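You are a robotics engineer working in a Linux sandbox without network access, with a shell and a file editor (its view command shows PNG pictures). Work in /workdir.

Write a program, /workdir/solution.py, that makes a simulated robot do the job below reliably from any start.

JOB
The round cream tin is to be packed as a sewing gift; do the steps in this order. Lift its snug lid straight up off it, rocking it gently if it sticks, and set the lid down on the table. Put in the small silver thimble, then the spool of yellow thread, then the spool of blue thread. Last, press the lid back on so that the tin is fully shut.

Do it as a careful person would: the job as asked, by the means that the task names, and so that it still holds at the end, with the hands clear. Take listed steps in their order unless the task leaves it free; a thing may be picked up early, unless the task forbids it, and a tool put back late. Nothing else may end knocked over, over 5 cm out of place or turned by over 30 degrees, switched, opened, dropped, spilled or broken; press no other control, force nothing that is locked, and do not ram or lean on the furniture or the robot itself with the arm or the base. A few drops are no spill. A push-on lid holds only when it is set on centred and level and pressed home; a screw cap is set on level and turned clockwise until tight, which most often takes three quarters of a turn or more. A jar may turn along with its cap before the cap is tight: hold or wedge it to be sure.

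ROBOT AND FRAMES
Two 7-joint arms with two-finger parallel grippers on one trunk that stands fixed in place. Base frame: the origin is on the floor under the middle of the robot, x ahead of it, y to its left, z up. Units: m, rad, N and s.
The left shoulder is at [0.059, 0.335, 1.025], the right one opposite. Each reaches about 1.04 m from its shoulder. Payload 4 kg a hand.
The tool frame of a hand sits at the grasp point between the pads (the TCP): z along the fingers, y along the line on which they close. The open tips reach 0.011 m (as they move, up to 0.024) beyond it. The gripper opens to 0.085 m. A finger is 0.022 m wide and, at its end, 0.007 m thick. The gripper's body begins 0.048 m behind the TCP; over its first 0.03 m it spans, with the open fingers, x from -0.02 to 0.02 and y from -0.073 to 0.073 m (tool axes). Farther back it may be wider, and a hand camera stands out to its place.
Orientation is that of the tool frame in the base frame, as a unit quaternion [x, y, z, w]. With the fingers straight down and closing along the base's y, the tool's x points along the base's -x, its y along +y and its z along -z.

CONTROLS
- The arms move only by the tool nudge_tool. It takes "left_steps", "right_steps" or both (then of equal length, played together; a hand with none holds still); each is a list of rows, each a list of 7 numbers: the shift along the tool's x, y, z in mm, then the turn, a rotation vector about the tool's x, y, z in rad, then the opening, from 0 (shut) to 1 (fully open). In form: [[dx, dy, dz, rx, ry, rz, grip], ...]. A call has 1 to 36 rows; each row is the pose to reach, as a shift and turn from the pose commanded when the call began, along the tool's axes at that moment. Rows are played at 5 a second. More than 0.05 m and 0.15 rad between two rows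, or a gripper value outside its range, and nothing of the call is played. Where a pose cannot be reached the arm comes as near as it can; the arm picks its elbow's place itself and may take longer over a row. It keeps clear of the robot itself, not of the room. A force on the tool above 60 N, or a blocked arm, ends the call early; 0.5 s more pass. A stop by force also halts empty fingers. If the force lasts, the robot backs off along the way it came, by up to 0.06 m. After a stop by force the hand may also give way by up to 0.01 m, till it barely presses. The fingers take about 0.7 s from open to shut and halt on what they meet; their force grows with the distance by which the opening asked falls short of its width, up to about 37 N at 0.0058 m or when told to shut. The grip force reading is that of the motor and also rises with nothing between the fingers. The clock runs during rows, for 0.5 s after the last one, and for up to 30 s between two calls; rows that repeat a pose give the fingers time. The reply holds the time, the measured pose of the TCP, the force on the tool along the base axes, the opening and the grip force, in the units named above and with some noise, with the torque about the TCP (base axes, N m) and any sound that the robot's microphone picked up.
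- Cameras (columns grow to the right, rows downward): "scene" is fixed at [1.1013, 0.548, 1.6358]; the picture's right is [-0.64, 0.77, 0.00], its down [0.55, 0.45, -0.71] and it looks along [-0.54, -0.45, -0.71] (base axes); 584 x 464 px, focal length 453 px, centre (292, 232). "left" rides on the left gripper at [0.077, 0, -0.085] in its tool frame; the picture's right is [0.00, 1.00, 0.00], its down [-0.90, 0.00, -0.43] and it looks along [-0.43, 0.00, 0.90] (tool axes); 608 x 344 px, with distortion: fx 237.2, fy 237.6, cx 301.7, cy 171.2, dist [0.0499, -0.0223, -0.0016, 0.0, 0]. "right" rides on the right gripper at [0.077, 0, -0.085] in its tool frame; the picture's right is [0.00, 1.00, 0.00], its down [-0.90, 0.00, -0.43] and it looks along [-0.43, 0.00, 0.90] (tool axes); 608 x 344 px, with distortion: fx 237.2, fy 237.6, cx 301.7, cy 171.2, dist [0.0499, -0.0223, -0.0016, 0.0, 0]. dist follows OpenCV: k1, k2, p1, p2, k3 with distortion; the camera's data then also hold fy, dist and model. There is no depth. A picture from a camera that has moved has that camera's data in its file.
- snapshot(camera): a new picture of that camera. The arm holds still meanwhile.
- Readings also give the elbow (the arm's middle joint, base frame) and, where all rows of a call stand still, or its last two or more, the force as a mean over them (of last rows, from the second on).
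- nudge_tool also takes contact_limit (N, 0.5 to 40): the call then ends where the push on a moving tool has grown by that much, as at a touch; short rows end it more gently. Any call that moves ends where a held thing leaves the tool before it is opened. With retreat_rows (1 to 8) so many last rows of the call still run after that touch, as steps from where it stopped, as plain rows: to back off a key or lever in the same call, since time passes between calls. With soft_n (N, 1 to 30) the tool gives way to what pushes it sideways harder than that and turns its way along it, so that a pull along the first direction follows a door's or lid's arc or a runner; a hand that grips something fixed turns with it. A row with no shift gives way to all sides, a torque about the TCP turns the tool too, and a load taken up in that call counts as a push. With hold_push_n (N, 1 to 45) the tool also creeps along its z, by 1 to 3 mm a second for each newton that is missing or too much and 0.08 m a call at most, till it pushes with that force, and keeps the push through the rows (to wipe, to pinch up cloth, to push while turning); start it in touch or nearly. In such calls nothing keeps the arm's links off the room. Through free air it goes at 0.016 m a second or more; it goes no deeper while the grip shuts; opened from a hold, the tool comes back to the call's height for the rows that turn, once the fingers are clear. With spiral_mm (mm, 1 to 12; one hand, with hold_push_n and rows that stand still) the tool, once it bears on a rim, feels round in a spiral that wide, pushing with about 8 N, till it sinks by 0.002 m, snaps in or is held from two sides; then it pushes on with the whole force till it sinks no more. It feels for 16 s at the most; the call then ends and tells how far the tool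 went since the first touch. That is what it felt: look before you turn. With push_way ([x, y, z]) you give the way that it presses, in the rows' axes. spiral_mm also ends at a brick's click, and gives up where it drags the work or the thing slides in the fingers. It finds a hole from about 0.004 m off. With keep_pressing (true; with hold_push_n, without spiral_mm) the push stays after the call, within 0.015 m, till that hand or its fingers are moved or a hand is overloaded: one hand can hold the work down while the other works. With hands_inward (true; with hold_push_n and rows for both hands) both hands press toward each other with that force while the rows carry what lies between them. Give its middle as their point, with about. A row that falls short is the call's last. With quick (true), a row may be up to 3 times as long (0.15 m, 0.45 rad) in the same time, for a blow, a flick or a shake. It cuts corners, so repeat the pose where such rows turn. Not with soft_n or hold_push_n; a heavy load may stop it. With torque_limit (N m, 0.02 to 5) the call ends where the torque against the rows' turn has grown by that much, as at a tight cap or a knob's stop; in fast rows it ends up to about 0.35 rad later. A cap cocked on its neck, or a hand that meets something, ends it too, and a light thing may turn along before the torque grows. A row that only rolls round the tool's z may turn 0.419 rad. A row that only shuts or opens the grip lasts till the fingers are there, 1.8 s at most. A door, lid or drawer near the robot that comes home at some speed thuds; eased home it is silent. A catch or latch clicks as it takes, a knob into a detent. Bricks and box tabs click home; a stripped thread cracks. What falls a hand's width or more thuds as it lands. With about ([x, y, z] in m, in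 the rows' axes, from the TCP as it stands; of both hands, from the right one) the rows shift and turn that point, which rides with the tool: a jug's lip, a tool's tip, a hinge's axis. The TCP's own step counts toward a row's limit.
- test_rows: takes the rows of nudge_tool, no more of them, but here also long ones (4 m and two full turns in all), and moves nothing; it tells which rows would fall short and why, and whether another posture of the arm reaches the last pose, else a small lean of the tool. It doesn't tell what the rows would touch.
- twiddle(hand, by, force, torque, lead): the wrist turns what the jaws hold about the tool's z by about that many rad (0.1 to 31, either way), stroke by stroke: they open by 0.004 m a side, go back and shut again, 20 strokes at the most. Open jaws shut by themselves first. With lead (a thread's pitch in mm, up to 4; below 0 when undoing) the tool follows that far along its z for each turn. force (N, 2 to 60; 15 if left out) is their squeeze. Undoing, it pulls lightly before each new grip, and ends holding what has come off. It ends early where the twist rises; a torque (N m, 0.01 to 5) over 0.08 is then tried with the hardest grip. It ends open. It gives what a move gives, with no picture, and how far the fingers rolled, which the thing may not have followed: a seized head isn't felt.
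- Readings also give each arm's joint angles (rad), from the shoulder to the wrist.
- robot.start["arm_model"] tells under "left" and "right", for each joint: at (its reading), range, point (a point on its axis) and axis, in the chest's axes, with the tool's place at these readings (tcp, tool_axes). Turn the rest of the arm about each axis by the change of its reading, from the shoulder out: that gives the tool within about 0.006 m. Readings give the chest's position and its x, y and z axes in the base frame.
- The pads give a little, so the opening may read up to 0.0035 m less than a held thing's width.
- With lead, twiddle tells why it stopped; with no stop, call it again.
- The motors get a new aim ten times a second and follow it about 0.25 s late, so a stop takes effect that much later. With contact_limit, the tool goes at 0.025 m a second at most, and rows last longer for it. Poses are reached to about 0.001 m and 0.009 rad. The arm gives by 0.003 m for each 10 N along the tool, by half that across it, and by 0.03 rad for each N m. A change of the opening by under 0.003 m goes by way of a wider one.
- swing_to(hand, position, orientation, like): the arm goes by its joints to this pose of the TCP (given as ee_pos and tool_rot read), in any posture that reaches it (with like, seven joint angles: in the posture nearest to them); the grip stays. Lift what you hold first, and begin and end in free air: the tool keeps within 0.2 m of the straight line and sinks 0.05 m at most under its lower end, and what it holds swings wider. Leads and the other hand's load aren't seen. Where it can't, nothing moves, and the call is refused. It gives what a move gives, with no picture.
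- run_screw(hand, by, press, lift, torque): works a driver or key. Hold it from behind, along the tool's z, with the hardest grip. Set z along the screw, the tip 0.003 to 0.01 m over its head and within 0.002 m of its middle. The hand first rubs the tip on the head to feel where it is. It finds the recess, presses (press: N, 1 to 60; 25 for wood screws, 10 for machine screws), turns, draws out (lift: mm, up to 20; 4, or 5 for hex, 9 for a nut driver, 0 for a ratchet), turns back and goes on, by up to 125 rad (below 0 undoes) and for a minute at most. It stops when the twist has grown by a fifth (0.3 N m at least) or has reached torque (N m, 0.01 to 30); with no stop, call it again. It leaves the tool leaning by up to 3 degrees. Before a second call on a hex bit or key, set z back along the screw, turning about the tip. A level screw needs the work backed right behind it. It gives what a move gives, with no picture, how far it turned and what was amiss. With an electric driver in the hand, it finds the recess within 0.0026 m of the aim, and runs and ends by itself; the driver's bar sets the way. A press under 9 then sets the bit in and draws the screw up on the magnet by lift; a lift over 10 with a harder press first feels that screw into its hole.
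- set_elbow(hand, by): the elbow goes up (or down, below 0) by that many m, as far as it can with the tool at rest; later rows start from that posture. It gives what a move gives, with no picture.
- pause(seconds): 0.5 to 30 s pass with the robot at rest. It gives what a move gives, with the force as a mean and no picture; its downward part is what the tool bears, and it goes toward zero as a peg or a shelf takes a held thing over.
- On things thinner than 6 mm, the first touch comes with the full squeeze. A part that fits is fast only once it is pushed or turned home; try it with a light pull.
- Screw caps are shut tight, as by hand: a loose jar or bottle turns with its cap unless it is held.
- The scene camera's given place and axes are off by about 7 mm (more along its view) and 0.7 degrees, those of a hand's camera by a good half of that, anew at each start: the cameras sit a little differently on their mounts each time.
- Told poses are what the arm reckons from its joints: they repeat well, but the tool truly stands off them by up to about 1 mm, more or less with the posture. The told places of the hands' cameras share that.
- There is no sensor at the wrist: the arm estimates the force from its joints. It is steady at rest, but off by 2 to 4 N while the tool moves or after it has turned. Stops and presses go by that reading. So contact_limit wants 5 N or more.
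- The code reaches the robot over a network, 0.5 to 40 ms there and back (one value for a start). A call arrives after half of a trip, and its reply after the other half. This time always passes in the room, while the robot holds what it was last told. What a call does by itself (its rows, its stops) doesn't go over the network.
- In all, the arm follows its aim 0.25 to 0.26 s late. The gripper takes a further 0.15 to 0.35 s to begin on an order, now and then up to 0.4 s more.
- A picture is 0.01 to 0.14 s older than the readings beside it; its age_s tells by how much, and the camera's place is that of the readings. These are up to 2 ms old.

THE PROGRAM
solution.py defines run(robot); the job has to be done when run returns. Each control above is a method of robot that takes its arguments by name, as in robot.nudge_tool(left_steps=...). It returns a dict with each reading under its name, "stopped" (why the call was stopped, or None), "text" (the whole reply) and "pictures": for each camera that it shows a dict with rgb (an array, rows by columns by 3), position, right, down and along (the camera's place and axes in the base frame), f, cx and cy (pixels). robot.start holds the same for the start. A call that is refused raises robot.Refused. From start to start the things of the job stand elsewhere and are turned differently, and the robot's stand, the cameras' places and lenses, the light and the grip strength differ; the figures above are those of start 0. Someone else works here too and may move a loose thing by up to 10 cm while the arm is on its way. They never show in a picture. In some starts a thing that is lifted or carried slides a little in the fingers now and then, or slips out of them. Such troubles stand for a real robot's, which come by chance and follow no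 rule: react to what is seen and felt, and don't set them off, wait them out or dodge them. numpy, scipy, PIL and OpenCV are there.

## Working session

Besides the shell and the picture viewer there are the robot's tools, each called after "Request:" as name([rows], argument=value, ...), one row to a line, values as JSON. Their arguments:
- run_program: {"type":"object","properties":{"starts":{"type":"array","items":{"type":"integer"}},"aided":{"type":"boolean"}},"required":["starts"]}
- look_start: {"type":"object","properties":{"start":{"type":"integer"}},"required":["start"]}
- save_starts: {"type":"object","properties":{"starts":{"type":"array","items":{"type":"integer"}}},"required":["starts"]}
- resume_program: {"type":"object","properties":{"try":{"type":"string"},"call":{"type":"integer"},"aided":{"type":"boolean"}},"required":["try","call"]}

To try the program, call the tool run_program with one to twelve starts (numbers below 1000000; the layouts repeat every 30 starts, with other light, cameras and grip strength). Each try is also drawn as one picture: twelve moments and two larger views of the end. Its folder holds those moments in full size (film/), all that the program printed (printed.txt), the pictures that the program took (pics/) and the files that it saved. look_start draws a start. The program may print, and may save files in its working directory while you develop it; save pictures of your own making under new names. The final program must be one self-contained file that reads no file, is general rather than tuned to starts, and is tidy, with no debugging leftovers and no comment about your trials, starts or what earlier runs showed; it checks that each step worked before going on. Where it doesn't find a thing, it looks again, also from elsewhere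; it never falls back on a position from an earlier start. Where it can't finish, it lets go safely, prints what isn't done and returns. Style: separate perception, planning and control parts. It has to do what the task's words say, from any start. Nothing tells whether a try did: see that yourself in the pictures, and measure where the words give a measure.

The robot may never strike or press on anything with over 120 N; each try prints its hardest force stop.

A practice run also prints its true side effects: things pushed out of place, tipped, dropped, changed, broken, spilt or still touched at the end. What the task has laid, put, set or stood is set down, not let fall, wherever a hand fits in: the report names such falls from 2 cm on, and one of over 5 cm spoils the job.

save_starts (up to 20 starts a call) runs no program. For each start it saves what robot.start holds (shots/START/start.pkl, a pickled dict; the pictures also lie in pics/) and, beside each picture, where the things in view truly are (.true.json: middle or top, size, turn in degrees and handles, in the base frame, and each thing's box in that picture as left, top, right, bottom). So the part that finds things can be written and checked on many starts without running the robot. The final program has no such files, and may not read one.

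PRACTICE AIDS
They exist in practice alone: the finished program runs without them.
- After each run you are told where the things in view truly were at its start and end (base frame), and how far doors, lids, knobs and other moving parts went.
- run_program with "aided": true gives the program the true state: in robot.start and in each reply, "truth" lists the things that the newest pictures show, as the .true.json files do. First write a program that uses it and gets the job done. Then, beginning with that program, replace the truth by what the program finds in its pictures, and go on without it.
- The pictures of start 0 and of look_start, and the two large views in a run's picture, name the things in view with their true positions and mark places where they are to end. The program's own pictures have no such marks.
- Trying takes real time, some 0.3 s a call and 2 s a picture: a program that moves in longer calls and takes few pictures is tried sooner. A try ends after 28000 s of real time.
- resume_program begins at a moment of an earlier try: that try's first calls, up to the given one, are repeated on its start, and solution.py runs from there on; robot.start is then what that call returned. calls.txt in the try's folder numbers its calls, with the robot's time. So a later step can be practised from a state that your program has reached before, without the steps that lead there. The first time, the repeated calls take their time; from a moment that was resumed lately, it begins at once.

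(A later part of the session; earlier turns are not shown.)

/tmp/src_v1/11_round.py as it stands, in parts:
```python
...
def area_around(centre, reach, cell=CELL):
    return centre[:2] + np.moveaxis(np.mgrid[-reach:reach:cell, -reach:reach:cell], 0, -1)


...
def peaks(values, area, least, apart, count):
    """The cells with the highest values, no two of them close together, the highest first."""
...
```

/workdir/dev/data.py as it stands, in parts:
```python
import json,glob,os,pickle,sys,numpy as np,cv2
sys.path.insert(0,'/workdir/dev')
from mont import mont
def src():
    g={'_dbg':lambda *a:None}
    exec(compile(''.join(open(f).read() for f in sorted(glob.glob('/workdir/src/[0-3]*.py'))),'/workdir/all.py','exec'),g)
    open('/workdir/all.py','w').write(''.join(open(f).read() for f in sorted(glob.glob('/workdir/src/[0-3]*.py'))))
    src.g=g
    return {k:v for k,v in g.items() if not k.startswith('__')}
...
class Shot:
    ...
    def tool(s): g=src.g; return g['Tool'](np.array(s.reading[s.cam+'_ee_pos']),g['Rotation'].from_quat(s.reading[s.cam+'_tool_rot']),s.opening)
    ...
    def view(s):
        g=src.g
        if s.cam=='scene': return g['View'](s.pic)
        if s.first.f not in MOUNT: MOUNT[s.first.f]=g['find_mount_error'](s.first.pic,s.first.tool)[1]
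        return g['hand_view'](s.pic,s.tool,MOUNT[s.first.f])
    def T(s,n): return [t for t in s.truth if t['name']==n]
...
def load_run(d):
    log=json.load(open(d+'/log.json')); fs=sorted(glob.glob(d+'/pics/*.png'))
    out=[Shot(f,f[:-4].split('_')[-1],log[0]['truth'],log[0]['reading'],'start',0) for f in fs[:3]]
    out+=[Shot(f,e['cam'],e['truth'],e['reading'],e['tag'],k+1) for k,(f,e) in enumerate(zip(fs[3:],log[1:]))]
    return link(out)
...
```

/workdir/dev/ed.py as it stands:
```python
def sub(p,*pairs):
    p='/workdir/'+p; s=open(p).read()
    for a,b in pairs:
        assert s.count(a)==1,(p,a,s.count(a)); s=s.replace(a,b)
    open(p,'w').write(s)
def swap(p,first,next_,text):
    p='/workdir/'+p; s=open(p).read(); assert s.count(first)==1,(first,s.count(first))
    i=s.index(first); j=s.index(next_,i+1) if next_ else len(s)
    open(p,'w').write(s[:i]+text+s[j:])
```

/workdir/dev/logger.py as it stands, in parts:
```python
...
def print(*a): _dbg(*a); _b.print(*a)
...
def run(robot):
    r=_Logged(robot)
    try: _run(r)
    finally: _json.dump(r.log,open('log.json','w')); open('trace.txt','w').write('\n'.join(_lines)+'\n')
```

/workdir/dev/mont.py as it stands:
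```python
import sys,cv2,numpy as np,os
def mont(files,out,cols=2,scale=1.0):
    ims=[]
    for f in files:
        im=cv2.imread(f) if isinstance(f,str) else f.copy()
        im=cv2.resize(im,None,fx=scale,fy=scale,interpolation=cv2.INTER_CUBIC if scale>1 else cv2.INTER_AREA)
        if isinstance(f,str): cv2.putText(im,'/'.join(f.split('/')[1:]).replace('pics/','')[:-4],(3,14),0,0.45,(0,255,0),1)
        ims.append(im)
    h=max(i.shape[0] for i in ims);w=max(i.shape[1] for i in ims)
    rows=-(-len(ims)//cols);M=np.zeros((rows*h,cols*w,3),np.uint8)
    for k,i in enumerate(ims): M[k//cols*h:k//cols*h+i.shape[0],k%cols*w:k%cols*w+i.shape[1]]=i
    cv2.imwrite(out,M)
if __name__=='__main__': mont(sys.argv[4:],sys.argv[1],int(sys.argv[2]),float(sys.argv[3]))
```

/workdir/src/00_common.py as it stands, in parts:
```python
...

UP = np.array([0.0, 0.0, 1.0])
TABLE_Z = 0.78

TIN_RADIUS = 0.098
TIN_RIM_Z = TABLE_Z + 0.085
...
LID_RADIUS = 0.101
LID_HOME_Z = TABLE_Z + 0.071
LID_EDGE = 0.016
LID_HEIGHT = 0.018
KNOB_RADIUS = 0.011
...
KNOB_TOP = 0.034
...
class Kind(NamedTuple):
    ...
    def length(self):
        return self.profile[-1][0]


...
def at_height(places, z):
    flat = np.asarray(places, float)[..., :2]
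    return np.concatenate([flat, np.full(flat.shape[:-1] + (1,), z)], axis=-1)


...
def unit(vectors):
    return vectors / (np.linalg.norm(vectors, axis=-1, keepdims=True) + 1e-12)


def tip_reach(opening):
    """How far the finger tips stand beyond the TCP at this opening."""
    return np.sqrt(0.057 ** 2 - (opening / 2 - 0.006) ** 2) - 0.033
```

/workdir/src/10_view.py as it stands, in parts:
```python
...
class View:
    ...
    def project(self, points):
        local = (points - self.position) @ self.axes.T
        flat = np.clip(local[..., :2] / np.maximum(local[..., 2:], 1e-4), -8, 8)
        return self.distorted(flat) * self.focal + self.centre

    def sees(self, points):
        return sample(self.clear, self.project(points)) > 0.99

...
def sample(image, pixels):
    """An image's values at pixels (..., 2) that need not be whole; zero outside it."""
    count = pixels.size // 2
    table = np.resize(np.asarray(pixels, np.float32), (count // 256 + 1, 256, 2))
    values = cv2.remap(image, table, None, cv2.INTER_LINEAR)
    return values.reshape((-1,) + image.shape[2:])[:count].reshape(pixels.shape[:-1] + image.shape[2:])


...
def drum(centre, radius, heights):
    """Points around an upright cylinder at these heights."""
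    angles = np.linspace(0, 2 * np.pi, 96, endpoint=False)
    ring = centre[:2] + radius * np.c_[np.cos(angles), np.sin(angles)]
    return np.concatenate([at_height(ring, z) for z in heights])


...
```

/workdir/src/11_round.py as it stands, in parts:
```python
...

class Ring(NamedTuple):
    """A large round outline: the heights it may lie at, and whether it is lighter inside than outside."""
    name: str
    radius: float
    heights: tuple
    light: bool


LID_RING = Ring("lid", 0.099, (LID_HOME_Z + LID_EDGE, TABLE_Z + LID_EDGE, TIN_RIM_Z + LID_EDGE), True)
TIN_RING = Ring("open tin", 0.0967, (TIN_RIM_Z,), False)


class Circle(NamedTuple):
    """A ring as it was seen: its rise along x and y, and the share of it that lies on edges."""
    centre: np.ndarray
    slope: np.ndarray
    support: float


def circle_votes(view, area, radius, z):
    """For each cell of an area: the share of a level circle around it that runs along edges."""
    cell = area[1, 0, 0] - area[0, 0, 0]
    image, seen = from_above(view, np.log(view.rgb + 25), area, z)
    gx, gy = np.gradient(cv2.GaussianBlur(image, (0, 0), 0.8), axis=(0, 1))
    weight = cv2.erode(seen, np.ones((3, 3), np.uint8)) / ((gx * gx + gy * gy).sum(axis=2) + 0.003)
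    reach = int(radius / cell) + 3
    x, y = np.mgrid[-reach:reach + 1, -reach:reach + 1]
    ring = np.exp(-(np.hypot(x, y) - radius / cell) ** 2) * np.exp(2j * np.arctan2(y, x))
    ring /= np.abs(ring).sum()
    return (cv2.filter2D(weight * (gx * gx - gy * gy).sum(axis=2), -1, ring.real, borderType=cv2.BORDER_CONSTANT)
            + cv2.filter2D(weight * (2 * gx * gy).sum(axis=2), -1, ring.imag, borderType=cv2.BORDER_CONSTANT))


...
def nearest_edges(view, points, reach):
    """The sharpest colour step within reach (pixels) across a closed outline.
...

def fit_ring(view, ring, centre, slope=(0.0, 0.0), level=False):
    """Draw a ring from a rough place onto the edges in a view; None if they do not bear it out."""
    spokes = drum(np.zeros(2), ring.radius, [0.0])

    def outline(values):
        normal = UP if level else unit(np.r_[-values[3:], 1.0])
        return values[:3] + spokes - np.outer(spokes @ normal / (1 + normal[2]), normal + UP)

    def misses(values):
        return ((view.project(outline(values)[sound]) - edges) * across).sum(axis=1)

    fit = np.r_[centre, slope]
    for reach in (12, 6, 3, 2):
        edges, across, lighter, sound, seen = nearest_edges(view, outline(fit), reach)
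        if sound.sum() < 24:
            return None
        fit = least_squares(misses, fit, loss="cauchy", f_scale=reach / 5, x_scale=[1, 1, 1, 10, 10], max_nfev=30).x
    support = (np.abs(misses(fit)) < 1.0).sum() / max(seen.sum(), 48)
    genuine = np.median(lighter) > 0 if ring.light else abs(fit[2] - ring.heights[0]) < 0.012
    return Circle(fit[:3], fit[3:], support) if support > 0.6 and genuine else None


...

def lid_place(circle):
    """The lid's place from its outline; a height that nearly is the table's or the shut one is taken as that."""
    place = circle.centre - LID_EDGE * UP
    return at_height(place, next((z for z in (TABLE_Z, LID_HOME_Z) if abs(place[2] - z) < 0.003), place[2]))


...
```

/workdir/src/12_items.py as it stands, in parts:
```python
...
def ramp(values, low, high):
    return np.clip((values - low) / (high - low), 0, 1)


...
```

Request:
run_program(starts=[100,101,102,103,104,105,106,107,108,109,110,111], aided=true)

```text
start 100: the program ran to its end; ended at 30 s after 25 calls; force stops 0; side effects: none; picture: runs/012_start100/film.png
truly, at the start (base frame, m): button tin middle [0.64, 0.0, 0.822], turned -90.0 degrees; thimble middle [0.518, 0.428, 0.791], turned 93.0 degrees; thread spool middle [0.694, -0.148, 0.801], turned -156.0 degrees; thread spool middle [0.602, -0.293, 0.801], turned 36.0 degrees; lid middle [0.64, 0.0, 0.868], turned -90.0 degrees
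truly, at the end (base frame, m): button tin middle [0.64, 0.0, 0.822], turned -90.0 degrees; thimble middle [0.518, 0.428, 0.791], turned 93.0 degrees; thread spool middle [0.694, -0.148, 0.801], turned -156.0 degrees; thread spool middle [0.602, -0.293, 0.801], turned 36.0 degrees; lid middle [0.662, 0.126, 0.847], turned -81.0 degrees; button middle [0.605, 0.04, 0.786], turned 42.0 degrees; button middle [0.65, 0.05, 0.786], turned -90.0 degrees; white dish middle [0.84, 0.26, 0.79], turned -90.0 degrees; button middle [0.67, -0.05, 0.786], turned 9.0 degrees; button middle [0.685, 0.03, 0.786], turned -57.0 degrees
Setback in 'set the lid aside': it slipped from the fingers.
Setback in 'set the lid aside': stop.
Not done: set the lid aside, put in the thimble, put in the yellow spool, put in the blue spool, press the lid on.

start 101: the program ran to its end; ended at 29 s after 25 calls; force stops 0; side effects: none; picture: runs/012_start101/film.png
truly, at the start (base frame, m): button tin middle [0.64, 0.05, 0.822], turned -90.0 degrees; thimble middle [0.532, 0.459, 0.791], turned -128.0 degrees; thread spool middle [0.54, -0.283, 0.801], turned -130.0 degrees; thread spool middle [0.709, -0.173, 0.801], turned -87.0 degrees; lid middle [0.64, 0.05, 0.868], turned -90.0 degrees
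truly, at the end (base frame, m): button tin middle [0.64, 0.05, 0.822], turned -90.0 degrees; thimble middle [0.532, 0.459, 0.791], turned -128.0 degrees; thread spool middle [0.54, -0.283, 0.801], turned -130.0 degrees; thread spool middle [0.709, -0.173, 0.801], turned -87.0 degrees; lid middle [0.642, 0.061, 0.877], turned -89.0 degrees; button middle [0.605, 0.09, 0.786], turned 42.0 degrees; white dish middle [0.84, 0.31, 0.79], turned -90.0 degrees
Setback in 'set the lid aside': it slipped from the fingers.
Setback in 'set the lid aside': stop.
Not done: set the lid aside, put in the thimble, put in the yellow spool, put in the blue spool, press the lid on.

start 102: the program ran to its end; ended at 37 s after 26 calls; force stops 0; side effects: none; picture: runs/012_start102/film.png
truly, at the start (base frame, m): button tin middle [0.64, 0.0, 0.822], turned -90.0 degrees; thimble middle [0.738, 0.297, 0.791], turned 130.0 degrees; thread spool middle [0.515, -0.217, 0.801], turned -145.0 degrees; thread spool middle [0.634, -0.462, 0.801], turned 143.0 degrees; lid middle [0.64, 0.0, 0.868], turned -90.0 degrees
truly, at the end (base frame, m): button tin middle [0.64, 0.0, 0.822], turned -90.0 degrees; thimble middle [0.738, 0.297, 0.791], turned 130.0 degrees; thread spool middle [0.515, -0.217, 0.801], turned -145.0 degrees; thread spool middle [0.634, -0.462, 0.801], turned 143.0 degrees; lid middle [0.633, 0.123, 0.85], turned -82.0 degrees; button middle [0.605, 0.04, 0.786], turned 42.0 degrees; button middle [0.65, 0.05, 0.786], turned -90.0 degrees; white dish middle [0.84, 0.26, 0.79], turned -90.0 degrees; button middle [0.685, 0.03, 0.786], turned -57.0 degrees
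Setback in 'set the lid aside': it slipped from the fingers.
Setback in 'set the lid aside': stop.
Not done: set the lid aside, put in the thimble, put in the yellow spool, put in the blue spool, press the lid on.

start 103: the program ran to its end; ended at 30 s after 25 calls; force stops 0; side effects: none; picture: runs/012_start103/film.png
truly, at the start (base frame, m): button tin middle [0.64, 0.05, 0.822], turned -90.0 degrees; thimble middle [0.594, 0.476, 0.791], turned -167.0 degrees; thread spool middle [0.616, -0.091, 0.801], turned -32.0 degrees; thread spool middle [0.554, -0.124, 0.801], turned -42.0 degrees; lid middle [0.64, 0.05, 0.868], turned -90.0 degrees
truly, at the end (base frame, m): button tin middle [0.64, 0.05, 0.822], turned -90.0 degrees; thimble middle [0.594, 0.476, 0.791], turned -167.0 degrees; thread spool middle [0.616, -0.091, 0.801], turned -32.0 degrees; thread spool middle [0.554, -0.124, 0.801], turned -42.0 degrees; lid middle [0.641, 0.173, 0.851], turned -81.0 degrees; button middle [0.605, 0.09, 0.786], turned 42.0 degrees; button middle [0.65, 0.1, 0.786], turned -90.0 degrees; white dish middle [0.84, 0.31, 0.79], turned -90.0 degrees; button middle [0.67, 0.0, 0.786], turned 9.0 degrees; button middle [0.685, 0.08, 0.786], turned -57.0 degrees
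Setback in 'set the lid aside': it slipped from the fingers.
Setback in 'set the lid aside': stop.
Not done: set the lid aside, put in the thimble, put in the yellow spool, put in the blue spool, press the lid on.

start 104: the program ran to its end; ended at 29 s after 25 calls; force stops 0; side effects: none; picture: runs/012_start104/film.png
truly, at the start (base frame, m): button tin middle [0.64, 0.05, 0.822], turned -90.0 degrees; thimble middle [0.64, 0.216, 0.791], turned 103.0 degrees; thread spool middle [0.652, -0.322, 0.801], turned 112.0 degrees; thread spool middle [0.513, -0.339, 0.801], turned -82.0 degrees; lid middle [0.64, 0.05, 0.868], turned -90.0 degrees
truly, at the end (base frame, m): button tin middle [0.64, 0.05, 0.822], turned -90.0 degrees; thread spool middle [0.652, -0.322, 0.801], turned 112.0 degrees; thread spool middle [0.513, -0.339, 0.801], turned -82.0 degrees; lid middle [0.659, 0.165, 0.853], turned -73.0 degrees; button middle [0.605, 0.09, 0.786], turned 42.0 degrees; button middle [0.65, 0.1, 0.786], turned -90.0 degrees; white dish middle [0.84, 0.31, 0.79], turned -90.0 degrees; button middle [0.685, 0.08, 0.786], turned -57.0 degrees
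Setback in 'set the lid aside': it slipped from the fingers.
Setback in 'set the lid aside': stop.
Not done: set the lid aside, put in the thimble, put in the yellow spool, put in the blue spool, press the lid on.

start 105: the program ran to its end; ended at 30 s after 25 calls; force stops 0; side effects: none; picture: runs/012_start105/film.png
truly, at the start (base frame, m): button tin middle [0.64, 0.0, 0.822], turned -90.0 degrees; thimble middle [0.585, 0.29, 0.791], turned 10.0 degrees; thread spool middle [0.7, -0.273, 0.801], turned 31.0 degrees; thread spool middle [0.723, -0.358, 0.801], turned 108.0 degrees; lid middle [0.64, 0.0, 0.868], turned -90.0 degrees
truly, at the end (base frame, m): button tin middle [0.64, 0.0, 0.822], turned -90.0 degrees; thimble middle [0.585, 0.29, 0.791], turned 10.0 degrees; thread spool middle [0.7, -0.273, 0.801], turned 31.0 degrees; thread spool middle [0.723, -0.358, 0.801], turned 108.0 degrees; lid middle [0.642, -0.138, 0.845], turned -96.0 degrees; button middle [0.605, 0.04, 0.786], turned 42.0 degrees; button middle [0.65, 0.05, 0.786], turned -90.0 degrees; button middle [0.67, -0.05, 0.786], turned 9.0 degrees; white dish middle [0.84, 0.26, 0.79], turned -90.0 degrees
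truly, parts that move: chain-nose pliers grip turns from 17 (shut) to 0 (open) degrees: 17 at the start, 17 to 17 on the way, 17 at the end
Setback in 'set the lid aside': it slipped from the fingers.
Setback in 'set the lid aside': stop.
Not done: set the lid aside, put in the thimble, put in the yellow spool, put in the blue spool, press the lid on.

start 106: the program ran to its end; ended at 30 s after 25 calls; force stops 0; side effects: none; picture: runs/012_start106/film.png
truly, at the start (base frame, m): button tin middle [0.49, 0.05, 0.822], turned -90.0 degrees; thimble middle [0.425, 0.392, 0.791], turned 133.0 degrees; thread spool middle [0.547, -0.111, 0.801], turned -19.0 degrees; thread spool middle [0.472, -0.412, 0.801], turned -54.0 degrees; lid middle [0.49, 0.05, 0.868], turned -90.0 degrees; spare crest button middle [0.665, 0.11, 0.785], turned 40.0 degrees; spare crest button middle [0.68, 0.15, 0.785], turned -70.0 degrees; white dish middle [0.69, 0.31, 0.79], turned -90.0 degrees; spare crest button middle [0.735, 0.16, 0.785], turned -150.0 degrees
truly, at the end (base frame, m): button tin middle [0.49, 0.05, 0.822], turned -90.0 degrees; thimble middle [0.425, 0.392, 0.791], turned 133.0 degrees; thread spool middle [0.547, -0.111, 0.801], turned -19.0 degrees; thread spool middle [0.472, -0.412, 0.801], turned -54.0 degrees; lid middle [0.489, 0.019, 0.877], turned -93.0 degrees; white dish middle [0.69, 0.31, 0.79], turned -90.0 degrees; button middle [0.535, 0.08, 0.786], turned -57.0 degrees
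truly, parts that move: chain-nose pliers grip turns from 17 (shut) to 0 (open) degrees: 17 at the start, 17 to 17 on the way, 17 at the end
Setback in 'set the lid aside': it slipped from the fingers.
Setback in 'set the lid aside': stop.
Not done: set the lid aside, put in the thimble, put in the yellow spool, put in the blue spool, press the lid on.

start 107: the program ran to its end; ended at 30 s after 25 calls; force stops 0; side effects: none; picture: runs/012_start107/film.png
truly, at the start (base frame, m): button tin middle [0.64, 0.1, 0.822], turned -90.0 degrees; thimble middle [0.608, 0.322, 0.791], turned 163.0 degrees; thread spool middle [0.584, -0.333, 0.801], turned 83.0 degrees; thread spool middle [0.701, -0.035, 0.801], turned -79.0 degrees; lid middle [0.64, 0.1, 0.868], turned -90.0 degrees
truly, at the end (base frame, m): button tin middle [0.64, 0.1, 0.822], turned -90.0 degrees; thimble middle [0.608, 0.322, 0.791], turned 163.0 degrees; thread spool middle [0.584, -0.333, 0.801], turned 83.0 degrees; thread spool middle [0.701, -0.035, 0.801], turned -79.0 degrees; lid middle [0.642, 0.126, 0.878], turned -88.0 degrees; button middle [0.605, 0.14, 0.786], turned 42.0 degrees; button middle [0.65, 0.15, 0.786], turned -90.0 degrees; button middle [0.67, 0.05, 0.786], turned 9.0 degrees; white dish middle [0.84, 0.36, 0.79], turned -90.0 degrees; button middle [0.685, 0.13, 0.786], turned -57.0 degrees
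Setback in 'set the lid aside': it slipped from the fingers.
Setback in 'set the lid aside': stop.
Not done: set the lid aside, put in the thimble, put in the yellow spool, put in the blue spool, press the lid on.

start 108: the program ran to its end; ended at 32 s after 27 calls; force stops 0; side effects: none; picture: runs/012_start108/film.png
truly, at the start (base frame, m): button tin middle [0.64, 0.05, 0.822], turned -90.0 degrees; thimble middle [0.526, 0.183, 0.791], turned 29.0 degrees; thread spool middle [0.598, -0.089, 0.801], turned 121.0 degrees; thread spool middle [0.718, -0.257, 0.801], turned -107.0 degrees; lid middle [0.64, 0.05, 0.868], turned -90.0 degrees
truly, at the end (base frame, m): button tin middle [0.64, 0.05, 0.822], turned -90.0 degrees; thimble middle [0.526, 0.183, 0.791], turned 29.0 degrees; thread spool middle [0.598, -0.089, 0.801], turned 121.0 degrees; thread spool middle [0.718, -0.257, 0.801], turned -107.0 degrees; lid middle [0.658, 0.209, 0.842], turned -73.0 degrees; button middle [0.605, 0.09, 0.786], turned 42.0 degrees; button middle [0.65, 0.1, 0.786], turned -90.0 degrees; white dish middle [0.84, 0.31, 0.79], turned -90.0 degrees; button middle [0.67, 0.0, 0.786], turned 9.0 degrees; button middle [0.685, 0.08, 0.786], turned -57.0 degrees
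Setback in 'set the lid aside': it slipped from the fingers.
Setback in 'set the lid aside': stop.
Not done: set the lid aside, put in the thimble, put in the yellow spool, put in the blue spool, press the lid on.

start 109: the program ran to its end; ended at 35 s after 26 calls; force stops 0; side effects: none; picture: runs/012_start109/film.png
truly, at the start (base frame, m): button tin middle [0.64, 0.0, 0.822], turned -90.0 degrees; thimble middle [0.584, 0.385, 0.791], turned 161.0 degrees; thread spool middle [0.715, -0.39, 0.801], turned -99.0 degrees; thread spool middle [0.535, -0.408, 0.801], turned -49.0 degrees; lid middle [0.64, 0.0, 0.868], turned -90.0 degrees
truly, at the end (base frame, m): button tin middle [0.64, 0.0, 0.822], turned -90.0 degrees; thimble middle [0.584, 0.385, 0.791], turned 161.0 degrees; thread spool middle [0.715, -0.39, 0.801], turned -99.0 degrees; thread spool middle [0.535, -0.408, 0.801], turned -49.0 degrees; lid middle [0.635, -0.131, 0.847], turned -100.0 degrees; button middle [0.605, 0.04, 0.786], turned 42.0 degrees; white dish middle [0.84, 0.26, 0.79], turned -90.0 degrees; button middle [0.67, -0.05, 0.786], turned 9.0 degrees
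truly, parts that move: chain-nose pliers grip turns from 17 (shut) to 0 (open) degrees: 17 at the start, 17 to 17 on the way, 17 at the end
Setback in 'set the lid aside': it slipped from the fingers.
Setback in 'set the lid aside': stop.
Not done: set the lid aside, put in the thimble, put in the yellow spool, put in the blue spool, press the lid on.

start 110: the program ran to its end; ended at 30 s after 25 calls; force stops 0; side effects: none; picture: runs/012_start110/film.png
truly, at the start (base frame, m): button tin middle [0.64, 0.05, 0.822], turned -90.0 degrees; thimble middle [0.547, 0.342, 0.791], turned -133.0 degrees; thread spool middle [0.514, -0.328, 0.801], turned 110.0 degrees; thread spool middle [0.739, -0.225, 0.801], turned -32.0 degrees; lid middle [0.64, 0.05, 0.868], turned -90.0 degrees
truly, at the end (base frame, m): button tin middle [0.64, 0.05, 0.822], turned -90.0 degrees; thimble middle [0.547, 0.342, 0.791], turned -133.0 degrees; thread spool middle [0.514, -0.328, 0.801], turned 110.0 degrees; thread spool middle [0.739, -0.225, 0.801], turned -32.0 degrees; lid middle [0.655, 0.186, 0.845], turned -79.0 degrees; button middle [0.605, 0.09, 0.786], turned 42.0 degrees; button middle [0.65, 0.1, 0.786], turned -90.0 degrees; white dish middle [0.84, 0.31, 0.79], turned -90.0 degrees; button middle [0.685, 0.08, 0.786], turned -57.0 degrees
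Setback in 'set the lid aside': it slipped from the fingers.
Setback in 'set the lid aside': stop.
Not done: set the lid aside, put in the thimble, put in the yellow spool, put in the blue spool, press the lid on.

start 111: the program ran to its end; ended at 30 s after 25 calls; force stops 0; side effects: none; picture: runs/012_start111/film.png
truly, at the start (base frame, m): button tin middle [0.69, -0.05, 0.822], turned -90.0 degrees; thimble middle [0.751, 0.4, 0.791], turned 1.0 degrees; thread spool middle [0.715, -0.229, 0.801], turned 101.0 degrees; thread spool middle [0.683, -0.399, 0.801], turned 98.0 degrees; lid middle [0.69, -0.05, 0.868], turned -90.0 degrees
truly, at the end (base frame, m): button tin middle [0.69, -0.049, 0.822], turned -90.0 degrees; thimble middle [0.751, 0.4, 0.791], turned 1.0 degrees; thread spool middle [0.715, -0.229, 0.801], turned 101.0 degrees; thread spool middle [0.683, -0.399, 0.801], turned 98.0 degrees; lid middle [0.699, 0.092, 0.844], turned -85.0 degrees; button middle [0.72, -0.099, 0.786], turned 9.0 degrees; white dish middle [0.89, 0.21, 0.79], turned -90.0 degrees; button middle [0.735, -0.019, 0.786], turned -57.0 degrees
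Setback in 'set the lid aside': it slipped from the fingers.
Setback in 'set the lid aside': stop.
Not done: set the lid aside, put in the thimble, put in the yellow spool, put in the blue spool, press the lid on.
```

```bash
cd /workdir; cat > /tmp/a.py <<'E'
import sys; sys.path.insert(0,'dev')
from data import *
globals().update(src())
fs=[]
for d in sorted(glob.glob('runs/012*')):
    ss=[s for s in load_run(d) if s.tag.startswith('_more') and s.cam!='scene']
    fs.append(ss[0].f); t=ss[0].T('lid')[0]; print(ss[0].name,t['centre'],t['tilt'],t['handles'],t['foot_top_z'],np.round(ss[0].tool.tcp,3))
import subprocess; subprocess.run(['python','dev/mont.py','v/a.png','3','0.75']+fs)
E
python /tmp/a.py
```

```text
012_100/023_left [0.662, 0.126, 0.847] 32 [[0.664, 0.133, 0.858]] [0.766, 0.929] [0.655 0.108 0.995]
012_101/022_left [0.642, 0.061, 0.877] 7 [[0.642, 0.063, 0.89]] [0.846, 0.908] [0.639 0.058 0.994]
012_102/025_left [0.633, 0.123, 0.85] 34 [[0.631, 0.13, 0.86]] [0.777, 0.923] [0.637 0.09  0.994]
012_103/022_left [0.641, 0.173, 0.851] 35 [[0.641, 0.18, 0.861]] [0.773, 0.929] [0.639 0.16  0.994]
012_104/023_left [0.659, 0.165, 0.853] 36 [[0.66, 0.172, 0.863]] [0.76, 0.945] [0.651 0.132 0.995]
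012_105/023_right [0.642, -0.138, 0.845] 30 [[0.642, -0.144, 0.856]] [0.774, 0.915] [ 0.638 -0.118  0.994]
012_106/022_right [0.489, 0.019, 0.877] 9 [[0.489, 0.018, 0.89]] [0.846, 0.909] [ 0.486 -0.01   0.994]
012_107/023_left [0.642, 0.126, 0.878] 8 [[0.643, 0.128, 0.89]] [0.845, 0.911] [0.643 0.128 0.994]
012_108/025_left [0.658, 0.209, 0.842] 28 [[0.659, 0.215, 0.853]] [0.766, 0.917] [0.66  0.238 0.994]
012_109/025_right [0.635, -0.131, 0.847] 32 [[0.635, -0.137, 0.858]] [0.776, 0.918] [ 0.635 -0.135  0.994]
012_110/022_left [0.655, 0.186, 0.845] 30 [[0.656, 0.192, 0.856]] [0.768, 0.922] [0.65  0.163 0.995]
012_111/022_left [0.699, 0.092, 0.844] 29 [[0.7, 0.098, 0.855]] [0.774, 0.914] [0.689 0.033 0.994]
```

View /workdir/v/a.png

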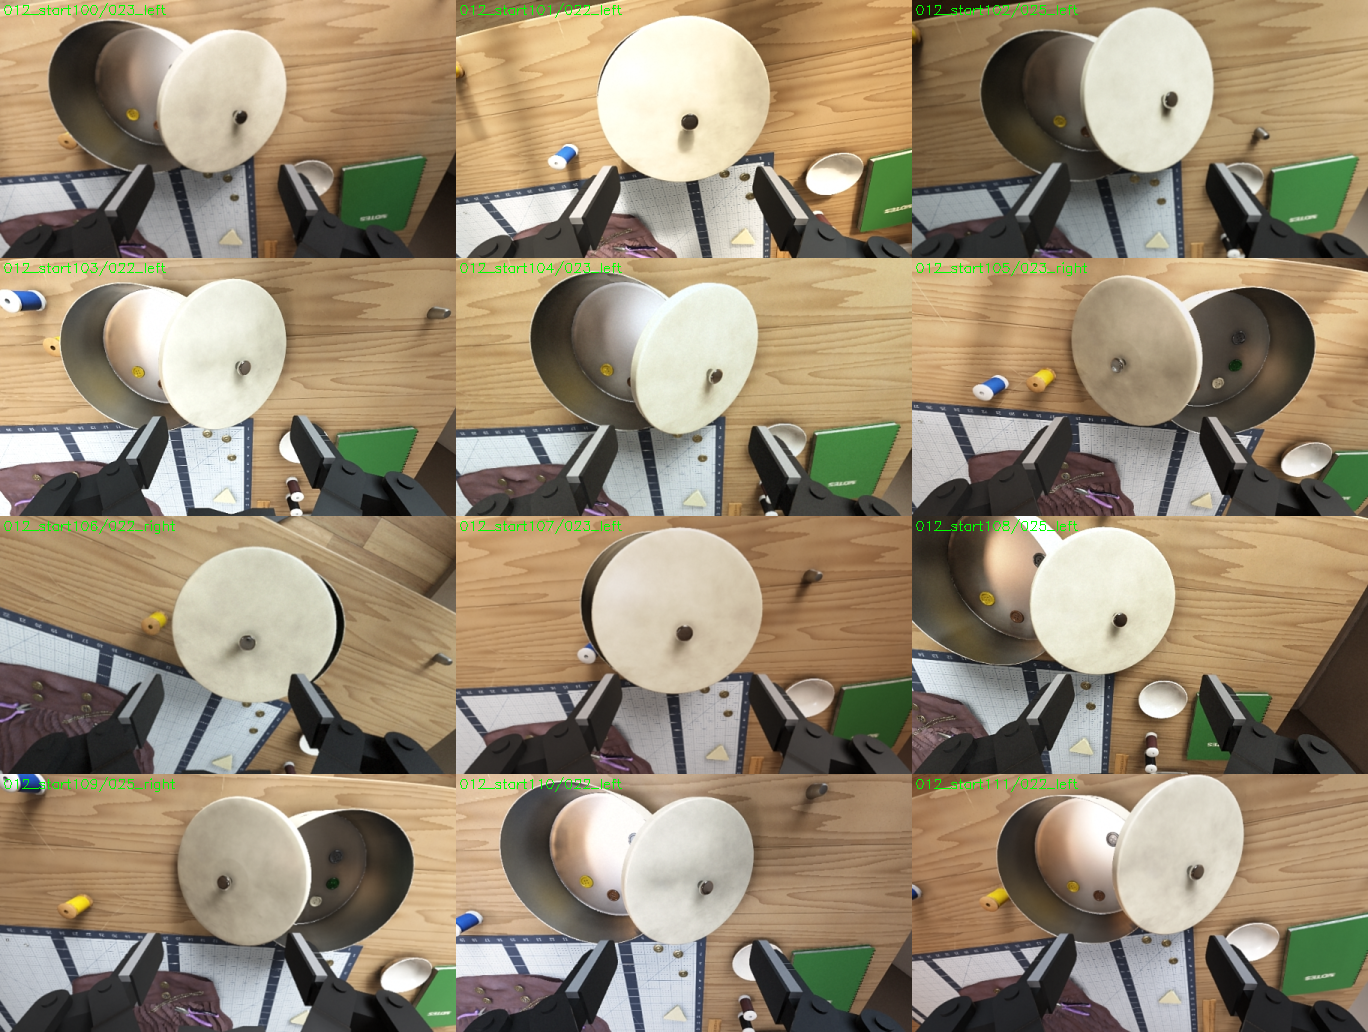

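```bash
cd /workdir; cat > /tmp/e.py <<'E'
import sys; sys.path.insert(0,'/workdir/dev')
from ed import *
sub('src/00_common.py',('''def tip_reach(''','''def tipping(tilt):
    """The rotation that tips the vertical toward the way of a level vector, by an angle of its length."""
    return Rotation.from_rotvec(np.cross(UP, at_height(tilt, 0.0)))


def tip_reach('''),('UP = np.array([0.0, 0.0, 1.0])\n','UP = np.array([0.0, 0.0, 1.0])\nLEVEL = np.zeros(2)\n'))
swap('src/11_round.py','class Ring(','def circle_votes','''class Ring(NamedTuple):
    """A large round outline: the heights at which it lies level, and how far its skirt hangs below it."""
    name: str
    radius: float
    heights: tuple
    skirt: float


LID_RING = Ring("lid", 0.099, (LID_HOME_Z + LID_EDGE, TABLE_Z + LID_EDGE), LID_EDGE)
TIN_RING = Ring("open tin", 0.0967, (TIN_RIM_Z,), 0.0)


class Circle(NamedTuple):
    """Where a ring is and, if it was seen there, the share of it that lies on edges."""
    centre: np.ndarray
    tilt: np.ndarray = LEVEL
    support: float = 0.0


''')
swap('src/11_round.py','def fit_ring(','def lid_place','''def shows_knob(view, lid):
    """Whether there is a dark spot where this lid's knob would be, as far as the fingers let that be seen."""
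    knob, plate = (lid.centre + tipping(lid.tilt).apply(drum(np.zeros(2), radius, [height - LID_EDGE]))
                   for radius, height in ((0.6 * KNOB_RADIUS, KNOB_TOP), (0.5 * LID_RADIUS, LID_HEIGHT)))
    dark, light = (np.median(sample(view.rgb, view.project(points))) for points in (knob, plate))
    return dark < 0.85 * light or view.sees(np.r_[knob, plate]).mean() < 0.9


def fit_ring(view, ring, rough, level=False):
    """Draw a rough circle onto a ring's edges in a view; None if they do not bear it out."""
    spokes = drum(np.zeros(2), ring.radius, [0.0])

    def outline(values):
        turn = tipping(rough.tilt if level else values[3:]).as_matrix()
        eye = (view.position - values[:3]) @ turn
        return values[:3] + (spokes - np.outer(spokes @ eye > ring.radius ** 2, ring.skirt * UP)) @ turn.T

    def misses(values):
        return ((view.project(outline(values)[sound]) - edges) * across).sum(axis=1)

    fit = np.r_[rough.centre, rough.tilt]
    for reach in (12, 8, 5, 3, 2):
        edges, across, lighter, sound, seen = nearest_edges(view, outline(fit), reach)
        if sound.sum() < 24:
            return None
        fit = least_squares(misses, fit, loss="cauchy", f_scale=reach / 5, x_scale=[1, 1, 1, 10, 10], max_nfev=30).x
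    circle = Circle(fit[:3], fit[3:], (np.abs(misses(fit)) < 1.0).sum() / max(seen.sum(), 48))
    if ring == LID_RING:
        genuine = np.median(lighter) > 0 and shows_knob(view, circle)
    else:
        genuine = abs(circle.centre[2] - TIN_RIM_Z) < 0.012 and np.linalg.norm(circle.tilt) < 0.06
    return circle if genuine and circle.support > 0.6 else None


def leaning_lids(view, around):
    """Rough circles of a lid that leans on something or hangs on the rim: plain inside, and unlike that outside."""
    places = area_around(around, 0.16, 0.012).reshape(-1, 2)
    ways = drum(np.zeros(2), 1.0, [0.0])[::6]
    stances = [(angle, TABLE_Z + LID_RADIUS * np.sin(angle) + LID_EDGE * np.cos(angle)) for angle in (0.2, 0.38, 0.55, 0.72)]
    red, green, blue = cv2.split(np.log(cv2.GaussianBlur(view.rgb, (0, 0), 2.0) + 25))
    tone = np.dstack([blue - red, 2 * green - blue - red, 0.3 * green, view.clear])
    rated = []
    for angle, z in stances + [(0.14, TIN_RIM_Z + 0.7 * LID_EDGE)]:
        for tilt in angle * ways[:, :2]:
            inside, outside = (sample(tone, view.project(at_height(places, z)[:, None] + share * tipping(tilt).apply(ways)))
                               for share in (LID_RADIUS - 0.012, LID_RADIUS + 0.012))
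            own = np.median(inside, axis=1, keepdims=True)
            off_inside, off_outside = (ramp(np.linalg.norm((part - own)[..., :3], axis=2), 0.05, 0.25)
                                       for part in (inside, outside))
            merit = ((off_outside - 1.5 * off_inside) * inside[..., 3] * outside[..., 3]).sum(axis=1)
            rated.append(Circle(at_height(places[np.argmax(merit)], z), tilt, merit.max()))
    return sorted(rated, key=lambda circle: -circle.support)[:16]


def sight_ring(view, ring, expected):
    """The ring in a view from above, where it is expected or else near there; or None."""
    def level_ones():
        area = area_around(expected.centre, 0.3)
        return [Circle(at_height(centre, z)) for z in ring.heights
                for centre in peaks(circle_votes(view, area, ring.radius, z), area, 0.1, 0.03, 2)]

    def leaning_ones():
        return leaning_lids(view, expected.centre) if ring == LID_RING else []

    best = None
    for guesses in (lambda: [expected], level_ones, leaning_ones):
        fits = [best] + [fit_ring(view, ring, guess) for guess in guesses()]
        best = max(filter(None, fits), key=lambda circle: circle.support, default=None)
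        if best and best.support > 0.85:
            break
    return best


''')
E
python /tmp/e.py; cat > dev/t_tilt.py <<'E'
import sys,time; sys.path.insert(0,'dev')
from data import *
globals().update(src())
np.set_printoptions(precision=1,suppress=True)
for d in sorted(glob.glob('runs/012*')):
    for s in [s for s in load_run(d) if s.tag.startswith('_more') and s.cam!='scene']:
        t=s.T('lid')[0]; v=s.view; t0=time.process_time()
        c=sight_ring(v,LID_RING,Circle(at_height(s.tool.tcp,0.9)))
        tin=np.array(s.T('button tin')[0]['centre'])
        way=unit(np.array(t['centre'])[:2]-tin[:2])*t['tilt']
        print(s.name,'%.1fs'%(time.process_time()-t0),c and (1000*(c.centre-t['centre']),np.degrees(c.tilt),way,round(c.support,2)))
E
python dev/t_tilt.py | sed 's/array//g;s/np.float64//'
```

```text
012_100/023_left 0.3s (([ 1.1, -0.7,  0.1]), ([ 6.5, 30.8]), ([ 5.5, 31.5]), (0.95))
012_100/025_left 0.3s (([ 1.1, -0.4,  0.3]), ([ 6.4, 31. ]), ([ 5.5, 31.5]), (0.91))
012_101/022_left 0.3s (([-0.4,  0.5, -0.6]), ([1.1, 6.2]), ([1.3, 6.9]), (0.97))
012_101/024_left 0.0s (([-0.6,  0.2, -1.1]), ([1. , 6.2]), ([1.3, 6.9]), (0.99))
012_102/025_left 0.2s (([-0.3, -1.3, -0.9]), ([-6.8, 33. ]), ([-1.9, 33.9]), (0.91))
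012_102/027_left 0.2s (([-0.4, -1.3, -0.4]), ([-6.7, 33.4]), ([-1.9, 33.9]), (0.86))
012_103/022_left 0.3s (([-0.4, -0.8, -0.8]), ([ 0. , 34.1]), ([ 0.3, 35. ]), (0.94))
012_103/024_left 0.9s (([-0.5, -0.4, -0.4]), ([ 0.1, 34.4]), ([ 0.3, 35. ]), (1.0))
012_104/023_left 1.1s (([ 0.3, -0.9, -1.3]), ([ 7.4, 34.8]), ([ 5.9, 35.5]), (0.94))
012_104/025_left 1.1s (([ 0.3, -0.4, -1.2]), ([ 7.3, 35. ]), ([ 5.9, 35.5]), (0.84))
012_105/023_right 0.3s (([-1.8,  2.3, -0.1]), ([  1.5, -30.1]), ([  0.4, -30. ]), (0.98))
012_105/025_right 0.2s (([-2.3,  2.6,  0.1]), ([  1.8, -30.2]), ([  0.4, -30. ]), (0.99))
012_106/022_right 0.2s (([-2.1,  0.5, -0.8]), ([-0.7, -8.8]), ([-0.3, -9. ]), (0.97))
012_106/024_right 0.2s (([-2.2,  0.4, -0.5]), ([-0.6, -8.6]), ([-0.3, -9. ]), (1.0))
012_107/023_left 0.2s (([-0.1, -0.3,  0.2]), ([0.9, 8. ]), ([0.6, 8. ]), (1.0))
012_107/025_left 0.2s (([-0.2,  0.3,  0.7]), ([1., 8.]), ([0.6, 8. ]), (0.99))
012_108/025_left 0.8s (([-0.7, -0.7, -1.4]), ([ 2.8, 26.9]), ([ 3.1, 27.8]), (0.97))
012_108/027_left 0.8s (([-0.7, -0.4, -1. ]), ([ 2.6, 27.2]), ([ 3.1, 27.8]), (0.93))
012_109/025_right 0.2s (([-0.2,  1.2,  0.5]), ([ -2.8, -31.7]), ([ -1.2, -32. ]), (0.98))
012_109/027_right 0.2s (([-0.7,  1.3,  0.7]), ([ -2.5, -31.7]), ([ -1.2, -32. ]), (0.99))
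012_110/022_left 0.2s (([-0.8, -1. , -0.5]), ([ 3.8, 29.4]), ([ 3.3, 29.8]), (0.95))
012_110/024_left 0.9s (([-0.9, -0.4, -0.1]), ([ 3.6, 29.6]), ([ 3.3, 29.8]), (0.9))
012_111/022_left 1.0s (([ 1.1,  2.4, -1.5]), ([ 1.8, 28. ]), ([ 1.8, 28.9]), (0.97))
012_111/024_left 0.9s (([ 1.3,  3.4, -1.3]), ([ 1.7, 28. ]), ([ 1.8, 28.9]), (0.93))
```

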